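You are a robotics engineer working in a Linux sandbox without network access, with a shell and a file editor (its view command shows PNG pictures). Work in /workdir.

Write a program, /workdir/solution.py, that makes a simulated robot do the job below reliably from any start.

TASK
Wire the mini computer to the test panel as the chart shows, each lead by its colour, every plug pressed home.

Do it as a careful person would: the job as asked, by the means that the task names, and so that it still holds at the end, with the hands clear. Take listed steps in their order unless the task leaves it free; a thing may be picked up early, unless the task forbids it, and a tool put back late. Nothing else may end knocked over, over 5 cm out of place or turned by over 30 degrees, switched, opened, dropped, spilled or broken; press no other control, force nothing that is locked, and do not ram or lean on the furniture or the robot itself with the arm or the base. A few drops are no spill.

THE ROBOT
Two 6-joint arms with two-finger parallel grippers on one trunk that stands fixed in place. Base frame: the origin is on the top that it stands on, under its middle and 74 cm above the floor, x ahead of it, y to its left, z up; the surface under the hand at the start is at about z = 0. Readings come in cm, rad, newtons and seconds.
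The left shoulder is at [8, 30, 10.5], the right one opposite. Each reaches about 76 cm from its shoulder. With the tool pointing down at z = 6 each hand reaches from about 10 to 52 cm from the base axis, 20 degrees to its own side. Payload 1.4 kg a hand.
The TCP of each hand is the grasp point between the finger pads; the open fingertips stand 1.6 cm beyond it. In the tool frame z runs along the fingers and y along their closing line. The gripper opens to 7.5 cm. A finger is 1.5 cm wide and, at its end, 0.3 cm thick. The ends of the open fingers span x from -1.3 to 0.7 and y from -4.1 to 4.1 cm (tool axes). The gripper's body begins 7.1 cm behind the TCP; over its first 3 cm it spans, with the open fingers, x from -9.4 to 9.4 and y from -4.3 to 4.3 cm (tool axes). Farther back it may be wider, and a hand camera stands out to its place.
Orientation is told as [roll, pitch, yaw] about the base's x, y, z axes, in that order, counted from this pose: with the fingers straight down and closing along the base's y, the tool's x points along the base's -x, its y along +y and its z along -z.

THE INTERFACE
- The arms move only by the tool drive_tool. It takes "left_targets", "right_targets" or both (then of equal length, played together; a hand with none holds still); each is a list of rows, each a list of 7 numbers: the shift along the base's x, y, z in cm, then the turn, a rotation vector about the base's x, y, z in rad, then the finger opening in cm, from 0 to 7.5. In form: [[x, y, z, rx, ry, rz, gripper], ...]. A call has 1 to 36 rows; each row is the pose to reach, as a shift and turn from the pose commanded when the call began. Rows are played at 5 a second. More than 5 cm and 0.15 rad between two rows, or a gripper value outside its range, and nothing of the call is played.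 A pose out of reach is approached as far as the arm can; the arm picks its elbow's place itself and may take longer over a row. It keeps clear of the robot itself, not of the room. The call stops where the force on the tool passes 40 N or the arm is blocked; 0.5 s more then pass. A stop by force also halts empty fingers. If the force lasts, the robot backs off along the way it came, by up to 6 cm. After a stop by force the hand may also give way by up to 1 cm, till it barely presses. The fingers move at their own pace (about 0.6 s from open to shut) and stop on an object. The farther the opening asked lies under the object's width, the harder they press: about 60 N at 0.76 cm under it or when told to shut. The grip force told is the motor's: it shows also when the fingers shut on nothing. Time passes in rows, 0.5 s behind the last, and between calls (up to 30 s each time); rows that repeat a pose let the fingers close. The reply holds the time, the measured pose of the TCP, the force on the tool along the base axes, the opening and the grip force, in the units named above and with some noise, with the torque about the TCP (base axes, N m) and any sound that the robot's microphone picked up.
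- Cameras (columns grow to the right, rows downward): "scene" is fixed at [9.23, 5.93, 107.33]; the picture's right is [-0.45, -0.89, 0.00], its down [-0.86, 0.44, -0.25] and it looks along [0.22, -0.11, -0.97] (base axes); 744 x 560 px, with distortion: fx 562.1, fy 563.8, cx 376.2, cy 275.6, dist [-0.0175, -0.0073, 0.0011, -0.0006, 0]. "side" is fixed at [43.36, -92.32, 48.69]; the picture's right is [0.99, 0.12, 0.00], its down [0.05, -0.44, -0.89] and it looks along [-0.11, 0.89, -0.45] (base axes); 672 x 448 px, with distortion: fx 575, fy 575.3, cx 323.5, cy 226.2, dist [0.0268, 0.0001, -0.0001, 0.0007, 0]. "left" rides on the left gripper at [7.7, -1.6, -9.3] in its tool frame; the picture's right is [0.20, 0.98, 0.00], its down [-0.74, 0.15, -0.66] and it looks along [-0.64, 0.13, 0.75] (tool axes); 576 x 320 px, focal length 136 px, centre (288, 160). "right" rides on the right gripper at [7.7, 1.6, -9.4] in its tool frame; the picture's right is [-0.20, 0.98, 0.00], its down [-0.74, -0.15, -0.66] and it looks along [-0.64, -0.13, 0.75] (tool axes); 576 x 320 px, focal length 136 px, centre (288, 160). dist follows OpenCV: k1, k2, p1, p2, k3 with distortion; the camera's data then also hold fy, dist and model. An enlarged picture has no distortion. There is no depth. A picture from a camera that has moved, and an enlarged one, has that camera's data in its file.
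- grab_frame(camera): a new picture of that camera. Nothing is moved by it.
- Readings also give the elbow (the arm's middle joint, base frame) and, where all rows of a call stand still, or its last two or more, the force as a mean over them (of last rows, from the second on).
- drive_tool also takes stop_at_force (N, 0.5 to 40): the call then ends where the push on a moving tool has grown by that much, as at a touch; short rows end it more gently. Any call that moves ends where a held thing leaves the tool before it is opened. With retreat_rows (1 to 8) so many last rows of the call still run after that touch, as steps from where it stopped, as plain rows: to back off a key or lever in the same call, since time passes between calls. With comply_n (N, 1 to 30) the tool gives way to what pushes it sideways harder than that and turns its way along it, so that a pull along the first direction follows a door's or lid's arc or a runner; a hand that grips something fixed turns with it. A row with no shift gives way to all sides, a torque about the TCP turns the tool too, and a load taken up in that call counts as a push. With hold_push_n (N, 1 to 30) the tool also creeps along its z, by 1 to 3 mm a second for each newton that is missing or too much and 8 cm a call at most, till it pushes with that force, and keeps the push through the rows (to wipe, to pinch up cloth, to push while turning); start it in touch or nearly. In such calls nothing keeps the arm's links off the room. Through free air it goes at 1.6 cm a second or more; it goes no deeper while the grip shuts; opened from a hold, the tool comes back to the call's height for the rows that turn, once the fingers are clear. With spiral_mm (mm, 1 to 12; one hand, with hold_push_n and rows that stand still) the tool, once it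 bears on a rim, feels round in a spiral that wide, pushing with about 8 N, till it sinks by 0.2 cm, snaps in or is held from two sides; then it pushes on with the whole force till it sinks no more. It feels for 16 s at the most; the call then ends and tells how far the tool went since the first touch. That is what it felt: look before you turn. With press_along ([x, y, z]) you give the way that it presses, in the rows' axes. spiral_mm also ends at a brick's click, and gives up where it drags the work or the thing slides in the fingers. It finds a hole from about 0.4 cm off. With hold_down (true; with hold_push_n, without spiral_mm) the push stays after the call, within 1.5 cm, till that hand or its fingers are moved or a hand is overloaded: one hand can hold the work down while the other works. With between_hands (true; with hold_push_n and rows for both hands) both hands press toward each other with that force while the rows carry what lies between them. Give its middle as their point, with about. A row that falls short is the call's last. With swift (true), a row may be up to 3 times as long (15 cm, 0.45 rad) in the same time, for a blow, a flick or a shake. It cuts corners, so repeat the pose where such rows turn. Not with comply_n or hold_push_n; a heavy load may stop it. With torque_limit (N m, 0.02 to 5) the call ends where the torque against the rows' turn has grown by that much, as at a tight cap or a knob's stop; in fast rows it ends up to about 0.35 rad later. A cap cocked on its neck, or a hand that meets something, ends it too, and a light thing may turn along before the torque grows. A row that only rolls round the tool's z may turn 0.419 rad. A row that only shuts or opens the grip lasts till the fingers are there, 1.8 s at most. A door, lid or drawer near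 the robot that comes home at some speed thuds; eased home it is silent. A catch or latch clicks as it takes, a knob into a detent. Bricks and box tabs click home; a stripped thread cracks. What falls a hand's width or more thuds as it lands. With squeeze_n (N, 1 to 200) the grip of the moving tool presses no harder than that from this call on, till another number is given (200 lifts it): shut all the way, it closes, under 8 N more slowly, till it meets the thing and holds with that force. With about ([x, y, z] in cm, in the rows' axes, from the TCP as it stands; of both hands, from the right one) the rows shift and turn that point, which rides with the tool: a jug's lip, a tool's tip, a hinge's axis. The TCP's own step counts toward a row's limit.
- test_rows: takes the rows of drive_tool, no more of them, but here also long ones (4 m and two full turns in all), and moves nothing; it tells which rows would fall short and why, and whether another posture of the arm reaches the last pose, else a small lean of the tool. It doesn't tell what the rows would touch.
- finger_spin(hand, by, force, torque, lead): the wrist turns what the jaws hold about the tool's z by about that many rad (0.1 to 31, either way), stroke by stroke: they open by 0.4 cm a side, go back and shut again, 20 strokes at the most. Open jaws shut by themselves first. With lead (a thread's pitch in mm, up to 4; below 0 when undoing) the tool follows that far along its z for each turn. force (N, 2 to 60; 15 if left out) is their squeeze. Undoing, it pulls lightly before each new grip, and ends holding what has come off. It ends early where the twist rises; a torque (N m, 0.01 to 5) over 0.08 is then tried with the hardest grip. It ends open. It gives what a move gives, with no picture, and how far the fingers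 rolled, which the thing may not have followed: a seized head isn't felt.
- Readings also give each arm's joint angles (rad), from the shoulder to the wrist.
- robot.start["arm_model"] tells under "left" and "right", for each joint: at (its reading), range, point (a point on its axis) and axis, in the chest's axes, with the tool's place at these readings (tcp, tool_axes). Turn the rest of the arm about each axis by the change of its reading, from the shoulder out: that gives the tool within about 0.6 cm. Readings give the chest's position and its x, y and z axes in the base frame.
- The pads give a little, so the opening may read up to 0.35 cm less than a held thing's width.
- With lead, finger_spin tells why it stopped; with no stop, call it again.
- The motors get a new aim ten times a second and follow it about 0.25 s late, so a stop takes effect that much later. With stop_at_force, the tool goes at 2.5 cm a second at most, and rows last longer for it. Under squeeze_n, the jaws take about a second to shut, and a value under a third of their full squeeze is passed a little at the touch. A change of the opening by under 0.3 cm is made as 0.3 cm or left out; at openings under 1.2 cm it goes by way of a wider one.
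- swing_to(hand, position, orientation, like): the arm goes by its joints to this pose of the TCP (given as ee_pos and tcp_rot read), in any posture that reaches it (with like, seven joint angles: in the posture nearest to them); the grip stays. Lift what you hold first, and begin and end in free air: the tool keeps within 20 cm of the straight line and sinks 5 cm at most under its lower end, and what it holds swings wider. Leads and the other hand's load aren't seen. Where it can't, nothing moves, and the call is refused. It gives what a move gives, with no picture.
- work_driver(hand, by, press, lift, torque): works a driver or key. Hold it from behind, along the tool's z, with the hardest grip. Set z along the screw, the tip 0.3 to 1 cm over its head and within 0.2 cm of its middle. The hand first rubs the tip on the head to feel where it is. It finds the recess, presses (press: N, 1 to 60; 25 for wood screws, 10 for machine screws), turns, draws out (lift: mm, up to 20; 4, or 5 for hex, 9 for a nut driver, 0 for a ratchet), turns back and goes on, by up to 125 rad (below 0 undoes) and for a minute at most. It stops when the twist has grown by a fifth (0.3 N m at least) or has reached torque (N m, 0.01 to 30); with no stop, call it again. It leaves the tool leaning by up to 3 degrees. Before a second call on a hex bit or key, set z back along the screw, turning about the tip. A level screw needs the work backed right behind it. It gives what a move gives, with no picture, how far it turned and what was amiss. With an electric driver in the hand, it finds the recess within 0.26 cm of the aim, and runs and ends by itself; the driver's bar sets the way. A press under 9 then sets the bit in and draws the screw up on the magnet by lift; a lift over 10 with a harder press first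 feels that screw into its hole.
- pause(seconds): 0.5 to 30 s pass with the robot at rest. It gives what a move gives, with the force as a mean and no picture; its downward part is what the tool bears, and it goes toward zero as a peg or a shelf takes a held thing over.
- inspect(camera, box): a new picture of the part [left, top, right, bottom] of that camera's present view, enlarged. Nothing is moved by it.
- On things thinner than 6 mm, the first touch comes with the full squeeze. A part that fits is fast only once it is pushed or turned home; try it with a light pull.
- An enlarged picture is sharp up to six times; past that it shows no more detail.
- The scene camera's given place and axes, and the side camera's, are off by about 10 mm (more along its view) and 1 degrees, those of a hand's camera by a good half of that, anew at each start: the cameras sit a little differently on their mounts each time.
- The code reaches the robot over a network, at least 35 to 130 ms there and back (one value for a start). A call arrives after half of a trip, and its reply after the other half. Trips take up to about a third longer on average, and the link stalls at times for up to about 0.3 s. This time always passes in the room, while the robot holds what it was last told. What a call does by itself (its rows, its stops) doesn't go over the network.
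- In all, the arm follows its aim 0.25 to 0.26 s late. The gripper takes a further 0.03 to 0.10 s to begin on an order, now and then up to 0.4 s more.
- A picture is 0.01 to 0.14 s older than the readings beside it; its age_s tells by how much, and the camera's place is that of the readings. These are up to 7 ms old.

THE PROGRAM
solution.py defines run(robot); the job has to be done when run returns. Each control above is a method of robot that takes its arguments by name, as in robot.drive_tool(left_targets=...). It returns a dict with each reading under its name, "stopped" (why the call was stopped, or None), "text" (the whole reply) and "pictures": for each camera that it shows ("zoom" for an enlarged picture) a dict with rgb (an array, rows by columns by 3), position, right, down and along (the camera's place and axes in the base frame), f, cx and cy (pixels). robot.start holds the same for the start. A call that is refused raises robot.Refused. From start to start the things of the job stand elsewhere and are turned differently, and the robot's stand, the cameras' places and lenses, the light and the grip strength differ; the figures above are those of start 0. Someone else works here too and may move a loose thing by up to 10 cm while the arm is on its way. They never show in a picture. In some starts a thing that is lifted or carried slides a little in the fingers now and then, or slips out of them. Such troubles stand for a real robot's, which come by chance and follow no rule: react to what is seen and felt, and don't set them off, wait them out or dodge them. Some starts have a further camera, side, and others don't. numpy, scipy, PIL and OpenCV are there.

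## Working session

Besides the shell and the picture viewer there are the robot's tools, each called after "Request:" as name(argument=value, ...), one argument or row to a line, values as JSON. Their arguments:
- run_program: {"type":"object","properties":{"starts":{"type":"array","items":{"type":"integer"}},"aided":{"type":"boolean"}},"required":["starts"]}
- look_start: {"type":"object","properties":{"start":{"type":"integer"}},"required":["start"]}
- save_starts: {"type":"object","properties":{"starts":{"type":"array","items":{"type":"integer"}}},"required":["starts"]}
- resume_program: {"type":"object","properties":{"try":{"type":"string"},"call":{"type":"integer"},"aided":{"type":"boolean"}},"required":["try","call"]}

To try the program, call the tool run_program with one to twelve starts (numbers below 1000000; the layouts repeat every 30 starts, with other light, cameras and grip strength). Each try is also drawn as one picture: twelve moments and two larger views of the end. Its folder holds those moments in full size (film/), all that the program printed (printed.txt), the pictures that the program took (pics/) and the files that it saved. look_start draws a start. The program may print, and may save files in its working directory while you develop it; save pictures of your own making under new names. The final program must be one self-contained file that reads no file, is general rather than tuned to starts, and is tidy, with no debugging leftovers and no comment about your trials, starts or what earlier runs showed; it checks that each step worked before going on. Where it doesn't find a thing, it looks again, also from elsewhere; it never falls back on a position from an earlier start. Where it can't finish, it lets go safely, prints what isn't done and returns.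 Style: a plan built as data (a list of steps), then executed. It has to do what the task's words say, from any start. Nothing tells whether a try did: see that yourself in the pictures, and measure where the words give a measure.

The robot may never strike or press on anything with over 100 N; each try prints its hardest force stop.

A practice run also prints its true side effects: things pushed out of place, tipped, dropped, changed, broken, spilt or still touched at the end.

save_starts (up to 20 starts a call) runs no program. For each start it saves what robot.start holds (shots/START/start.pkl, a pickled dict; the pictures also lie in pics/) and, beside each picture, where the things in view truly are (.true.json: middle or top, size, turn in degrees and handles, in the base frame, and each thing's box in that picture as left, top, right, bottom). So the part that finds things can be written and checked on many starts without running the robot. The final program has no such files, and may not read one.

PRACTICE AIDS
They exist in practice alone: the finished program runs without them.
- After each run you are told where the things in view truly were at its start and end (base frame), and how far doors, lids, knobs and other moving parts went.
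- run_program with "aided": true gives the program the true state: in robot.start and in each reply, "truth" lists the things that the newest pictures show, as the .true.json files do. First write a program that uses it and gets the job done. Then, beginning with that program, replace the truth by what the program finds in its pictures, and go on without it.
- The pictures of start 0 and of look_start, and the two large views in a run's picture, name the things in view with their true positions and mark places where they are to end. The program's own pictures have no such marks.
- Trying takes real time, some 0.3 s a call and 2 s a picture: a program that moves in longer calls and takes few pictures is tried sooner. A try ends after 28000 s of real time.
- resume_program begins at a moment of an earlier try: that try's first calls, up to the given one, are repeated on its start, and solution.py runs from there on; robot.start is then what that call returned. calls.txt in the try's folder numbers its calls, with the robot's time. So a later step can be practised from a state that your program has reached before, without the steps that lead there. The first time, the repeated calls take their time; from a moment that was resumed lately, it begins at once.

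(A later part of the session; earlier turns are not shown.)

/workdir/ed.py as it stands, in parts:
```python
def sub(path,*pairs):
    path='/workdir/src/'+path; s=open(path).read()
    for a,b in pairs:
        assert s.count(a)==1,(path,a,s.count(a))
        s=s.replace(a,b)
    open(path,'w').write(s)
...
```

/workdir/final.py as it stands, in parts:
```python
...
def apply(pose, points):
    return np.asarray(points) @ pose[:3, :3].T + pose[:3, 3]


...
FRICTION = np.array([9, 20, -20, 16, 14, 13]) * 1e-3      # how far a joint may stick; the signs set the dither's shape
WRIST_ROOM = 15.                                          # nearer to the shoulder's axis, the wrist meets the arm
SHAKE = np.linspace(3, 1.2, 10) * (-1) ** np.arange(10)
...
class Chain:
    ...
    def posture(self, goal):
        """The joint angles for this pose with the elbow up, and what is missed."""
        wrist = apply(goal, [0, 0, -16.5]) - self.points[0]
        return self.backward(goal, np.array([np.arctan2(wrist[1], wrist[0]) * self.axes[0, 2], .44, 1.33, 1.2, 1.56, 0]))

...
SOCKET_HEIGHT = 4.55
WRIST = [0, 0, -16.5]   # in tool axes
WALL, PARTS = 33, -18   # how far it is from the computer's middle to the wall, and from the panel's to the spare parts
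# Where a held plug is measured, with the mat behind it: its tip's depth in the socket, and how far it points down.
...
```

```bash
cd /workdir && sed -n 1290,1720p final.py
```

```text
            costs += 2.5 * np.exp([-np.sum((difference(bed, earlier) / [6, 6, 6, 1, 1, .6]) ** 2) for bed in beds])
        for colour in self.seated.union(coming):
            costs += 2 * np.clip(3.5 - self.off_cord(colour, points).min(1), 0, None)
            costs += self.side * (apply(inverse(self.device), points[:, 0])[:, 1] - self.face.places[self.sockets[colour]]) < 0
        if plug.colour in self.other.seated:
            anchor = self.other.socket(plug.colour)[:3, 3]
            return costs + 5 * np.clip(np.linalg.norm(points[:, 0] - anchor, axis=1) - LEAD_SPAN, 0, None)
        return costs + .3 * np.clip(self.side * (points[:, 0, 1] - self.mouth(plug)[1, 3]) - 8, 0, None)

    def choose_bed(self, coming, roll):
        """Where the tool has to go for its plug to lie free, in easy reach and, if that can be, rolled by so much."""
        plug, hold = self.load
        beds = [level([self.device[0, 3] - back, self.side * y, plug.height / 2], self.side * yaw)
                for back in np.arange(6.5, 19, 1.5) for y in np.arange(12, 45, 2.) for yaw in (.35, .6, .85, 1.1, 1.35, 1.6)]
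        slack = frame([0, -self.side * max(0, np.linalg.norm(hold[:2, 3]) - 7) / 2, 0])
        costs = self.bed_costs(beds, coming)
        for _, i, angle in sorted((cost + 5 * abs(roll - angle), i, angle)
                                  for i, cost in enumerate(costs) for angle in {0, .6 * roll, roll}):
            tool = slack @ rolled(beds[i], angle) @ hold
            if (self.suits(frame([.7, 0, 0]) @ beds[i] @ plug.underside @ pinch(plug.width), plug.width + 3, .25)
                    and self.suits(tool, 3., .07) and self.admits(raised(tool, 6), tool)):
                return tool
        return frame([self.device[0, 3] - 10, self.aim[1, 3], hold[2, 3] + plug.height / 2], self.aim[:3, :3])

    def lay_down(self, coming=(), roll=0.):
        """Lays the plug that hangs in the fingers on a free part of the mat, clear of the cords of the coming colours."""
        plug, hold = self.load
        height = min(5 + .4 * np.linalg.norm(hold[:2, 3]), 10)
        self.withdraw(height)
        tool = self.choose_bed(coming, roll)
        self.go(raised(tool, height), raised(tool, .6), step=2.5)
        self.laid.append(plug.colour)
        self.beds.append((plug.colour, tool @ inverse(hold)))
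        self.let_go()

    def recover(self):
        """After a setback: lays down what is held, or else lets go of it, and lifts the hand clear."""
        self.trim = np.zeros(6)
        if self.load and self.gap > .03:
            with contextlib.suppress(Setback, self.robot.Refused):
                self.lay_down()
        with contextlib.suppress(Setback, self.robot.Refused):
            if self.opening == 0:
                self.let_go()
            self.rise()

    # -- making a plug easy to take

    def handholds(self, plug):
        """Spots by which a lead may be taken; with each, how far off the plug is, its pose and the overhead picture."""
        holds = []
        stretches = [(spot, top) for top in self.maps for spot in plug.stretches(top)]
        if plug.colour in self.lying:
            pose, top = self.lying[plug.colour]
            holds = [(spot, i, pose, top) for i, spot in enumerate([pose @ plug.underside] + plug.trace(top, pose)[1:])]
            end = pose[:3, 3] * [1, 1, 0]
        elif stretches:
            end = max((spot[:3, 3] for spot, _ in stretches), key=lambda place: self.side * place[1]) + [3, 7 * self.side, 0]
        for spot, top in stretches:
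            far = np.linalg.norm(end - spot[:3, 3])
            if spot[:3, 0] @ (end - spot[:3, 3]) < 0:
                spot = spot @ level([0, 0, 0], np.pi)
            if far > 6:
                holds.append((spot, far + 5, spot @ frame([min(far, 25), 0, plug.height / 2]), top))
        return holds

    def grab(self, plug, limit):
        """Takes a lead by the best handhold that the hand gets at, unless all are poorer than the limit; tells whether it did."""
        options, rooms = [], {}
        for spot, far, pose, top in self.handholds(plug):
            width = CORD if far else plug.width
            if top not in rooms:
                rooms[top] = plug.room(top)
            room = top.read(rooms[top], spot[None, :3, 3])[0]
            cost = (far > 0) + .25 * far + 7 * max(0, width / 2 + 1.3 - room) + 5 * self.missed(plug.colour, spot[:3, 3])
            ways = sorted((1.5 * abs(lean) + 4 * abs(skew) + (40 if far else 6) * abs(roll), lean, skew + flip, roll)
                          for flip in (0, np.pi) for lean in (0, .23, -.23, .46, -.46) for skew in (0, .3, -.3)
                          for roll in (0, .18, -.18, .32, -.32))
            grasps = [pinch(width, *way[1:]) for way in ways]
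            options += [(cost + way[0], spot, far, (pose, top), grasp, grasps) for way, grasp in zip(ways, grasps)]
        for cost, spot, far, lay, grasp, others in sorted(options, key=lambda option: option[0]):
            if cost < limit and self.choose(spot, CORD if far else plug.width, [grasp]) is not None:
                self.lying[plug.colour] = lay
                self.seize(plug, spot, far > 0, grasp, others)
                return True
        return False

    def shift(self, plug, coming=()):
        """Lifts a plug by its body or else by its cord, however the hand gets at it, and lays it where it is easy to take."""
        for lookouts, limit in ((2, 9), (len(LOOKOUTS), np.inf)):
            if not self.fresh or len(self.maps) < lookouts:
                self.survey([plug.colour], lookouts)
            if self.grab(plug, limit):
                return self.lay_down(coming)
        self.patience[plug.colour] -= 3
        self.fresh = False
        if plug.colour in self.lying:
            self.misses.append((plug.colour, apply(self.lying.pop(plug.colour)[0], MIDDLE)))
        raise Setback('no part of the lead is seen within reach')

    def sweep(self, perch, way):
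        """Joint angles that roll the held plug, from this pose, about its length as far as the wrist goes."""
        hold, path = self.load[1], []
        joints = self.chain.posture(perch @ hold)[0]
        for angle in np.arange(0, 1.55, .1):
            tool = rolled(perch, way * angle) @ hold
            joints, missed = self.chain.backward(tool, joints, -.08)
            if missed > .3 or self.chain.cramped(tool, .05) or not self.clears(tool, 1.) or abs(apply(tool, WRIST)[1]) > 47:
                break
            path.append(joints)
        return path

    def roll_over(self, spot, top):
        """Twists the cord of the plug that is held on its side, by more than the quarter turn since it springs back."""
        plug, floor = self.load[0], apply(self.pose, gripper_points(self.gap))[:, 2].min()
        neck = level([*apply(spot, [-3.3, 0, 0])[:2], floor - np.median(self.floors)], heading(spot))
        first = np.sign(self.roll) if .45 < abs(self.roll) < 1.3 else self.side
        grasps = [pinch(CORD, lean, skew, way * slant) for way in (first, -first) for slant in (.55, .4)
                  for lean in (LEAN, .23, 0) for skew in (0, .25, -.25)]
        grasp = self.choose(neck, CORD, grasps)
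        if grasp is None:
            return self.lay_down(roll=.6 * self.side)
        self.let_go()
        self.rise()
        self.lying[plug.colour] = spot @ inverse(plug.underside), top
        self.seize(plug, neck, True, grasp, grasps)
        slant = np.arcsin(self.load[1][2, 1])
        self.load = plug, rolled(np.eye(4), -slant) @ self.load[1]
        perches = [level([self.device[0, 3] - back, spot[1, 3] + self.side * out, 10], self.side * yaw)
                   for out in (0, -4, 4, -8, -12) for back in (8, 6, 4) for yaw in (.8, .4, 0, -.4, -.8)]
        path = max((self.sweep(perch, -np.sign(slant)) for perch in perches), key=len)
        if path:
            self.withdraw()
            self.play(path + path[-1:] + path[:4:-1])
        self.lay_down(roll=-.55 * np.sign(slant))

    def pick(self, plug):
        """Takes a plug by the grasp that it is plugged in with, if it lies so that the hand can; tells whether it did."""
        pose, top = self.lying[plug.colour]
        spot, awkward = pose @ plug.underside, any(miss[0] == plug.colour for miss in self.misses)
        grasps = [pinch(plug.width, LEAN, skew) for skew in (0, .15, -.15, .3, -.3, .45, -.45)]
        self.rise()
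        grasp = None if self.missed(plug.colour, spot[:3, 3]) else self.choose(spot, plug.width, grasps)
        if grasp is None:
            return False
        spot = self.seize(plug, spot, False, grasp, grasps)
        if self.gap > plug.width or (plug.on_side and self.gap < (plug.width + plug.height) / 2 - .08):
            if awkward:
                self.lay_down(roll=.6 * self.side)
            else:
                self.roll_over(spot, top)
            return False
        ahead = unit(self.pose[:3, :3].T @ spot[:3, 0] * [1, 0, 1])
        place = (inverse(self.pose) @ spot)[:3, 3] * [1, 0, 1]
        self.held = frame(place, np.c_[ahead, [0, 1, 0], np.cross(ahead, [0, 1, 0])]) @ inverse(plug.underside)
        return True

    # -- plugging in

    def measure_held(self, plug):
        """Measures how the plug sits between the fingers; it may have slid."""
        fingers = finger_parts(self.gap)
        near = fingers[3:] if inverse(self.in_camera)[1, 3] < 0 else fingers[:3]
        view = self.look(apply(self.pose @ self.held, MIDDLE), 6., fingers if plug.glossy else near)
        slides = [(0, 0, 0)] + [(x, z, pitch) for x in (0, -.5, .5) for z in (0, -.4, .3) for pitch in (0, -.25, .25)][1:]
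        best, agreed = self.in_camera @ self.held, .25
        for x, z, pitch in slides:
            guess = self.in_camera @ self.held @ frame(MIDDLE) @ twist([x, 0, z, 0, pitch, 0]) @ frame(-MIDDLE)
            pose, share = plug.fit(view, guess, [.1, .01, .04, .01, .015, .01], (12, 8, 5, 3, 2, 2))
            if share - .1 * any((x, z, pitch)) > agreed:
                best, agreed = pose, share - .1 * any((x, z, pitch))
            if agreed > .5:
                break
        self.held = inverse(self.in_camera) @ best
        return agreed

    def held_well(self):
        """Whether the plug is held near enough to level and with the fingers behind its front."""
        tool = inverse(self.held)
        return -.25 < tool_angles(tool[:3, :3])[1] + LEAN < .33 and apply(tool, [FINGER[1][1], 0, FINGER[1][0]])[0] < .2

    def sight_socket(self, plug):
        view = self.look(apply(self.mouth(plug), [0, 0, .8]), 2.6)
        view.hide([apply(self.in_camera @ self.held, points) for points in plug.parts], 2)
        guess = inverse(view.pose) @ self.face_pose
        pose, count = self.face.refit(view, guess)
        if count < 5:
            pose, count = self.face.fit(view, self.face.search(view, guess)[1])
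        if count < 5:
            raise Setback('the labels are not to be seen')
        self.face_pose = view.pose @ pose

    def mouth(self, plug):
        return self.face_pose @ self.face.socket(self.sockets[plug.colour])

    def tip(self, plug):
        """Where the held plug's tip is in the socket's frame."""
        tip = untwist(inverse(self.mouth(plug)) @ self.pose @ self.held @ frame([plug.tip_length, 0, 0]))
        return tip[:3]

    def at_socket(self, plug, depth, aim=(0, 0), dip=0.):
        """The tool's pose that puts the tip so deep into the socket, off its middle by aim and pointing down by dip."""
        return self.mouth(plug) @ twist([depth - plug.tip_length, *aim, 0, dip, 0]) @ inverse(self.held)

    def line_up(self, plug, aim, feel):
        """Sets the tip into the socket's mouth; tells whether it stands there straight.

        The camera tells directions better than distances, so the tip is taken to be where it meets the face.
        """
        self.go(self.at_socket(plug, -2.5))
        self.sight_socket(plug)
        for leeway in (.17, .2, .25, .3):
            self.ease(self.at_socket(plug, -.8, aim))
            self.sight_socket(plug)
            for _ in range(3):
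                if np.abs(self.tip(plug)[1:] - aim).max() < .12:
                    break
                self.ease(self.at_socket(plug, -.8, aim))
            self.ease(self.at_socket(plug, .45 if feel else .1, aim), learn=0)
            depth, *aside = self.tip(plug)
            if depth < -.2 or (feel and depth > .22):
                sight = apply(self.held, [plug.tip_length, 0, 0]) - inverse(self.in_camera)[:3, 3]
                self.held = frame(-depth * sight / (sight @ self.held[:3, 0])) @ self.held
            elif min(np.abs(np.subtract(aside, aim)).max(), np.abs(aside).max()) < leeway:
                return True
            feel = False
        return False

    def press_home(self, plug):
        """Pushes till the plug snaps in; tells whether it is home."""
        mouth, self.heard = self.mouth(plug), ''
        for newtons, rows, shake in ((6, 8, 1), (28, 12, 0), (34, 12, .5)):
            self.press(newtons * mouth[:3, 0], mouth[:3, 3], rows, shake)
            depth = self.tip(plug)[0]
            if 'snap' in self.heard and newtons > 6:
                return True
            if newtons > 6 and depth < .25:
                return False
        agreed = self.measure_held(plug)
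        self.sight_socket(plug)
        depth, *aside = self.tip(plug)
        return agreed > .55 and depth > plug.tip_length - .15 and np.abs(aside).max() < .3

    def leave_socket(self):
        self.let_go()
        self.go(frame([-1, 0, 3]) @ self.aim, frame([-2, 0, 6]) @ self.aim)

    def insert(self, plug):
        for again, aim in enumerate(itertools.islice(self.aims[plug.colour], 4)):
            self.withdraw()
            stands = [self.at_socket(plug, depth, (0, 1.8), dip) for depth, dip in STANDS]
            self.go(next((stand for stand in stands if self.chain.reaches(stand, .02)), stands[-1]))
            self.measure_held(plug)
            if not self.held_well():
                raise Setback('the plug sits askew in the fingers')
            if self.line_up(plug, aim, again or plug.glossy) and self.press_home(plug):
                self.seated.add(plug.colour)
                return self.leave_socket()
        raise Setback('the plug does not go in')

    def reseat(self, plug):
        """Takes hold of a plug that sticks out of its socket and presses it home."""
        self.rise()
        self.held, self.opening = inverse(plug.underside @ pinch(plug.width)), plug.width + GRIP_SLACK
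        depth = plug.tip_length - self.proud[plug.colour]
        self.go(above(self.at_socket(plug, depth), 7), above(self.at_socket(plug, depth), 5))
        for height, learn in ((2.5, .7), (2.5, .7), (0, 0)):
            self.sight_socket(plug)
            self.ease(above(self.at_socket(plug, depth), height), learn)
        self.grip(0.)
        gripped = abs(self.gap - plug.width) < .3
        if gripped:
            self.press_home(plug)
        self.leave_socket()
        if not gripped:
            raise Setback('the fingers did not close on the plug')


# ---------------------------------------------------------------- the job

# The wiring chart: for each lead, its socket on the computer and on the panel.
CHART = {'black': ('POWER', 'SUPPLY'), 'green': ('VIDEO', 'SCREEN'), 'red': ('USB A', 'DISK'),
         'white': ('USB B', 'KEYS'), 'yellow': ('LAN', 'TEST NET')}

# A plug that seems to stick out by more than PLAY is not home; from DOUBT on, it is pressed once more all the same.
PLAY, DOUBT = .21, .1

# A step of the plan. Its action may give further steps, which are taken next; without a vital one the job ends.
Step = collections.namedtuple('Step', 'hand words action arguments tries vital', defaults=[(), 2, False])


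def shuts_in(hand, first, later):
    """Whether the later plug lies where the hand can't take it once the first is plugged in."""
    plug = PLUGS[later]
    spot = hand.lying[later][0] @ plug.underside
    return (hand.off_cord(first, spot[:3, 3]) < 2.7
            or not hand.clears(frame([.5, 0, 0]) @ spot @ pinch(plug.width), 3., [first]))


def strands(hand, first, later):
    """Whether the later plug has yet to be moved, and its lead is too short to lay it beyond the first one's cord."""
    span = np.linalg.norm((hand.socket(first) - hand.other.socket(later))[:3, 3])
    if later not in hand.other.seated or span < LEAD_SPAN - 4:
        return False
    plug = PLUGS[later]
    return (later not in hand.lying or shuts_in(hand, first, later)
            or not hand.chain.reaches(hand.lying[later][0] @ plug.underside @ pinch(plug.width), .1))


def wiring_order(hand, colours):
    """The colours in the order in which the plugs and cords are least in each other's way."""
    costs = {}
    for first, later in itertools.permutations(colours, 2):
        places = [hand.side * hand.face.places[hand.sockets[colour]] for colour in (first, later)]
        cost = .2 * (places[0] > places[1]) + .7 * hand.attempts[first] + 3.5 * strands(hand, first, later)
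        cost += next((colour == later for colour in reversed(hand.laid) if colour in (first, later)), False)
        if later in hand.lying:
            cost += np.clip(2 - hand.off_cord(first, apply(hand.lying[later][0], MIDDLE)) / 2.5, 0, 1)
            cost += 3 * shuts_in(hand, first, later)
        if first in hand.lying:
            pose, top = hand.lying[first]
            beside = np.array([[x, y, 0] for x in (-2.8, -1.5) for y in np.arange(-1.6, 1.7, .2)])
            cost += 1.5 * (top.read(PLUGS[later].likeness(top), apply(pose, beside)).max() > .7)
            cost += 3 * PLUGS[later].lies_over(PLUGS[first], top, pose)
        else:
            cost += 2
        costs[first, later] = cost
    return min(itertools.permutations(colours), key=lambda order: sum(costs[pair] for pair in itertools.combinations(order, 2)))


def burden(hand, colour):
    """The colour of a loose lead that lies on this one's plug, and would be carried along with it, or None."""
    if colour in hand.lying:
        pose, top = hand.lying[colour]
        for other in hand.loose():
            if other != colour and hand.moves(other) < 4 and PLUGS[other].rests_on(PLUGS[colour], top, pose) > .12:
                return other
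    return None


def connect(hand, plug):
    """Takes a plug, after laying it flat and within reach if need be, and presses it home."""
    hand.attempts[plug.colour] += 1
    for _ in range(8):
        if hand.popped or plug.colour not in hand.loose():
            return
        if plug.colour not in hand.lying and not hand.fresh:
            hand.survey([plug.colour], 1)
        if burden(hand, plug.colour):
            return
        if plug.colour in hand.lying and hand.pick(plug):
            return hand.insert(plug)
        if hand.fresh:
            hand.shift(plug)
        else:
            hand.survey([plug.colour], 2)
    raise Setback('the plug does not come within reach')


def plan_wiring(hand, rounds):
    """Looks at the loose plugs and plans the next move."""
    if hand.popped:
        hand.check_plugs(PLAY)
    if not rounds or not hand.loose():
        return []
    hand.survey(hand.loose(), 2)
    order = wiring_order(hand, hand.loose())
    shut_in = [colour for colour in order[1:] if colour in hand.lying and hand.moves(colour) < 3 and shuts_in(hand, order[0], colour)]
    colour = shut_in[-1] if shut_in else order[0]
    upper = burden(hand, colour)
    if upper:
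        step = Step(hand, f'lift the {upper} lead off the {colour} plug', Hand.shift, [PLUGS[upper]], tries=1)
    elif shut_in:
        step = Step(hand, f'make room at the {colour} plug', Hand.shift, [PLUGS[colour], order[:order.index(colour)]], tries=1)
    else:
        step = Step(hand, f'plug the {colour} lead into {hand.sockets[colour]}', connect, [PLUGS[colour]])
    return [step, Step(hand, 'look at the loose plugs', plan_wiring, [rounds - 1])]


def plan_repairs(hand, rounds, play=PLAY):
    """Checks the plugs, and plans to press home those that stick out and to put back those that came out."""
    hand.check_plugs(play)
    if not rounds or not hand.undone():
        return []
    return [*(Step(hand, f'press the {colour} plug home', Hand.reseat, [PLUGS[colour]], tries=1) for colour in hand.proud),
            Step(hand, 'look at the loose plugs', plan_wiring, [3]),
            Step(hand, 'check the plugs again', plan_repairs, [rounds - 1])]


def plan_job(left, right):
    plan = []
    for hand in (left, right):
        plan += [Step(hand, 'measure the fingers', Hand.calibrate, vital=True),
                 Step(hand, 'find the sockets', Hand.find_device, vital=True),
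                 Step(hand, 'stand clear', Hand.park, vital=True)]
    for hand in (right, left):
        plan += [Step(hand, 'find the way that the device faces', Hand.square_up),
                 Step(hand, 'look at the loose plugs', plan_wiring, [16]),
                 Step(hand, 'check the plugs', plan_repairs, [3, PLAY if hand is right else DOUBT]),
                 Step(hand, 'stand clear', Hand.park, vital=True)]
    return plan + [Step(right, 'check the plugs once more', plan_repairs, [3, DOUBT]), Step(right, 'stand clear', Hand.park)]


def execute(robot, plan):
    plan = list(plan)
    while plan:
        step = plan.pop(0)
        for _ in range(step.tries):
            try:
                further = step.action(step.hand, *step.arguments)
                plan[:0] = further if isinstance(further, list) else []
                break
            except (Setback, robot.Refused) as setback:
                print(f'The {step.hand.name} hand was to {step.words}, but: {setback}')
                step.hand.recover()
        else:
            if step.vital:
                return


def run(robot):
    hands = [Hand(robot, name, face, {colour: sockets[end] for colour, sockets in CHART.items()})
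             for end, (name, face) in enumerate([('left', COMPUTER), ('right', PANEL)])]
    hands[0].other, hands[1].other = hands[::-1]
    execute(robot, plan_job(*hands))
    undone = [f'the {colour} lead is not home in {hand.sockets[colour]}' for hand in hands for colour in hand.undone()]
    print('Not done: ' + '; '.join(undone) if undone else 'All ten plugs are home.')
```

```bash
cd /workdir && grep -n "check" runs/054_start142/printed.txt | tail -14; grep -n "check" runs/054_start149/printed.txt | tail -14; ls runs/054_start149
```

```text
calls.txt
film
film.png
keep
notes
out.txt
pics
printed.txt
solution.py
```

```bash
cd /workdir && ls runs/054_start149/notes runs/054_start149/keep | head -20; cat sm.py | head -20; grep -h "check" runs/054_start149/out.txt | tail -12; echo; grep -h "check" runs/054_start142/out.txt | tail -12; awk 'length>130' final.py | wc -l; awk 'length>135' final.py
```

```text
runs/054_start149/keep:
000.pkl
001.pkl
002.pkl
003.pkl
004.pkl
005.pkl
006.pkl
007.pkl
008.pkl
009.pkl
010.pkl
011.pkl
012.pkl
013.pkl
014.pkl
015.pkl
016.pkl
017.pkl
018.pkl
import sys,re,glob
run=glob.glob('/workdir/runs/'+sys.argv[1]+'*')[0]
lo=float(sys.argv[2]) if len(sys.argv)>2 else 0; hi=float(sys.argv[3]) if len(sys.argv)>3 else 1e9
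last='';t=0;col=None;out=[];note=0
for l in open(run+'/out.txt'):
    l=re.sub(r' +',' ',l.strip()); w=l.split()
    if not w: continue
    if w[0]=='play': t=float(w[4]); continue
    if w[0]=='note': note=w[1]; continue
    s=None
    if w[0]=='STEP':
        m=re.search(r'(black|green|red|white|yellow)',l)
        if m: col=m[1]; s='\n%s %s %s%s:'%(int(t),w[1][0].upper(),col,{'plug':'','make':'(room)','press':'(reseat)','lift':'(lift)'}[w[2]])+(lambda m:' %s%s%s'%m.groups() if m else '')(re.search(col+r' (\S+) (\(.*?\)) (\S+)',last))
    elif w[0]=='survey':
        last=l; m=re.search(str(col)+r' (\S+) (\(.*?\)) (\S+)',l); s='S%s'%w[1]+(' %s%s%s'%m.groups() if m else '')
        if out and out[-1].startswith('S') and out[-1][1].isdigit(): out.pop()
    elif w[0]=='SHIFT': s='SHIFT %s%s c%.1f n%s'%('i' if w[-1]!='False' else 'far',w[2],float(w[3]),note)
    elif w[0]=='grip': s='grip %s n%s'%(w[1],note)
    elif w[0]=='bed': n=re.findall(r'-?\d+\.?\d*',l); s='bed(%.0f %.0f)%.0f c%.1f%s'%(float(n[0]),float(n[1]),float(n[3]),float(n[4]),' ROLL'+n[5] if len(n)>5 and float(n[5]) else '') if n else 'bed none'
    elif w[0]=='SETBACK': s='!! '+l[8:60]+' n%s'%note
STEP left check the plugs 1170.6 wall 2305/187
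check black 0.703 -0.076 2.113
check green 0.927 -0.086 0.964
check red 0.949 -0.083 -0.264
check white 0.949 -0.001 -1.417
check yellow 0.81 -0.071 -2.335
STEP right check the plugs once more 635.4 wall 2313/189
check black 0.8 -0.045 -4.529
check green 0.909 0.042 -0.502
check red 0.821 0.046 -0.418
check white 1.0 -0.049 0.129
check yellow 1.0 -0.039 0.519

STEP left check the plugs again 803.4 wall 1466/66
check black 0.632 -0.161 2.517
check green 1.0 -0.126 0.747
check red 0.811 -0.07 1.064
check white 1.0 -0.061 -0.246
check yellow 0.872 -0.04 -0.073
STEP right check the plugs once more 363.9 wall 1475/68
check black 1.0 -0.005 0.224
check green 0.804 0.001 -0.679
check red 0.944 0.08 -1.316
check white 1.0 -0.053 0.119
check yellow 0.971 -0.035 -0.554
2
```

```bash
cd /workdir && cat > /tmp/e.py <<'EOF'
from ed import sub
sub('f_hand.py',("WRIST = [0, 0, -16.5]   # in tool axes\n",""))
sub('e_arm.py',("wrist = apply(goal, [0, 0, -16.5]) - self.points[0]","wrist = apply(goal, WRIST) - self.points[0]"),
 ("WRIST_ROOM = 15. ","WRIST = [0, 0, -16.5]                                     # in tool axes\nWRIST_ROOM = 15. "))
EOF
PYTHONPATH=. python3 /tmp/e.py && python3 build.py && grep -n "WRIST" final.py && grep -n "suppress\|except " final.py && python3 -c "import final" && grep -n -i "dev\b\|debug\|trial\|start [0-9]\|open(" final.py | head; cp final.py solution.py
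```

```text
762:WRIST = [0, 0, -16.5]                                     # in tool axes
763:WRIST_ROOM = 15.                                          # nearer to the shoulder's axis, the wrist meets the arm
810:        wrist = apply(goal, WRIST) - self.points[0]
814:        return np.linalg.norm((apply(goal, [0, 0, -12]) - self.points[0])[:2]) < WRIST_ROOM + 15 * margin
1397:            if missed > .3 or self.chain.cramped(tool, .05) or not self.clears(tool, 1.) or abs(apply(tool, WRIST)[1]) > 47:
919:        with contextlib.suppress(Setback):
1329:            with contextlib.suppress(Setback, self.robot.Refused):
1331:        with contextlib.suppress(Setback, self.robot.Refused):
1702:            except (Setback, robot.Refused) as setback:
```

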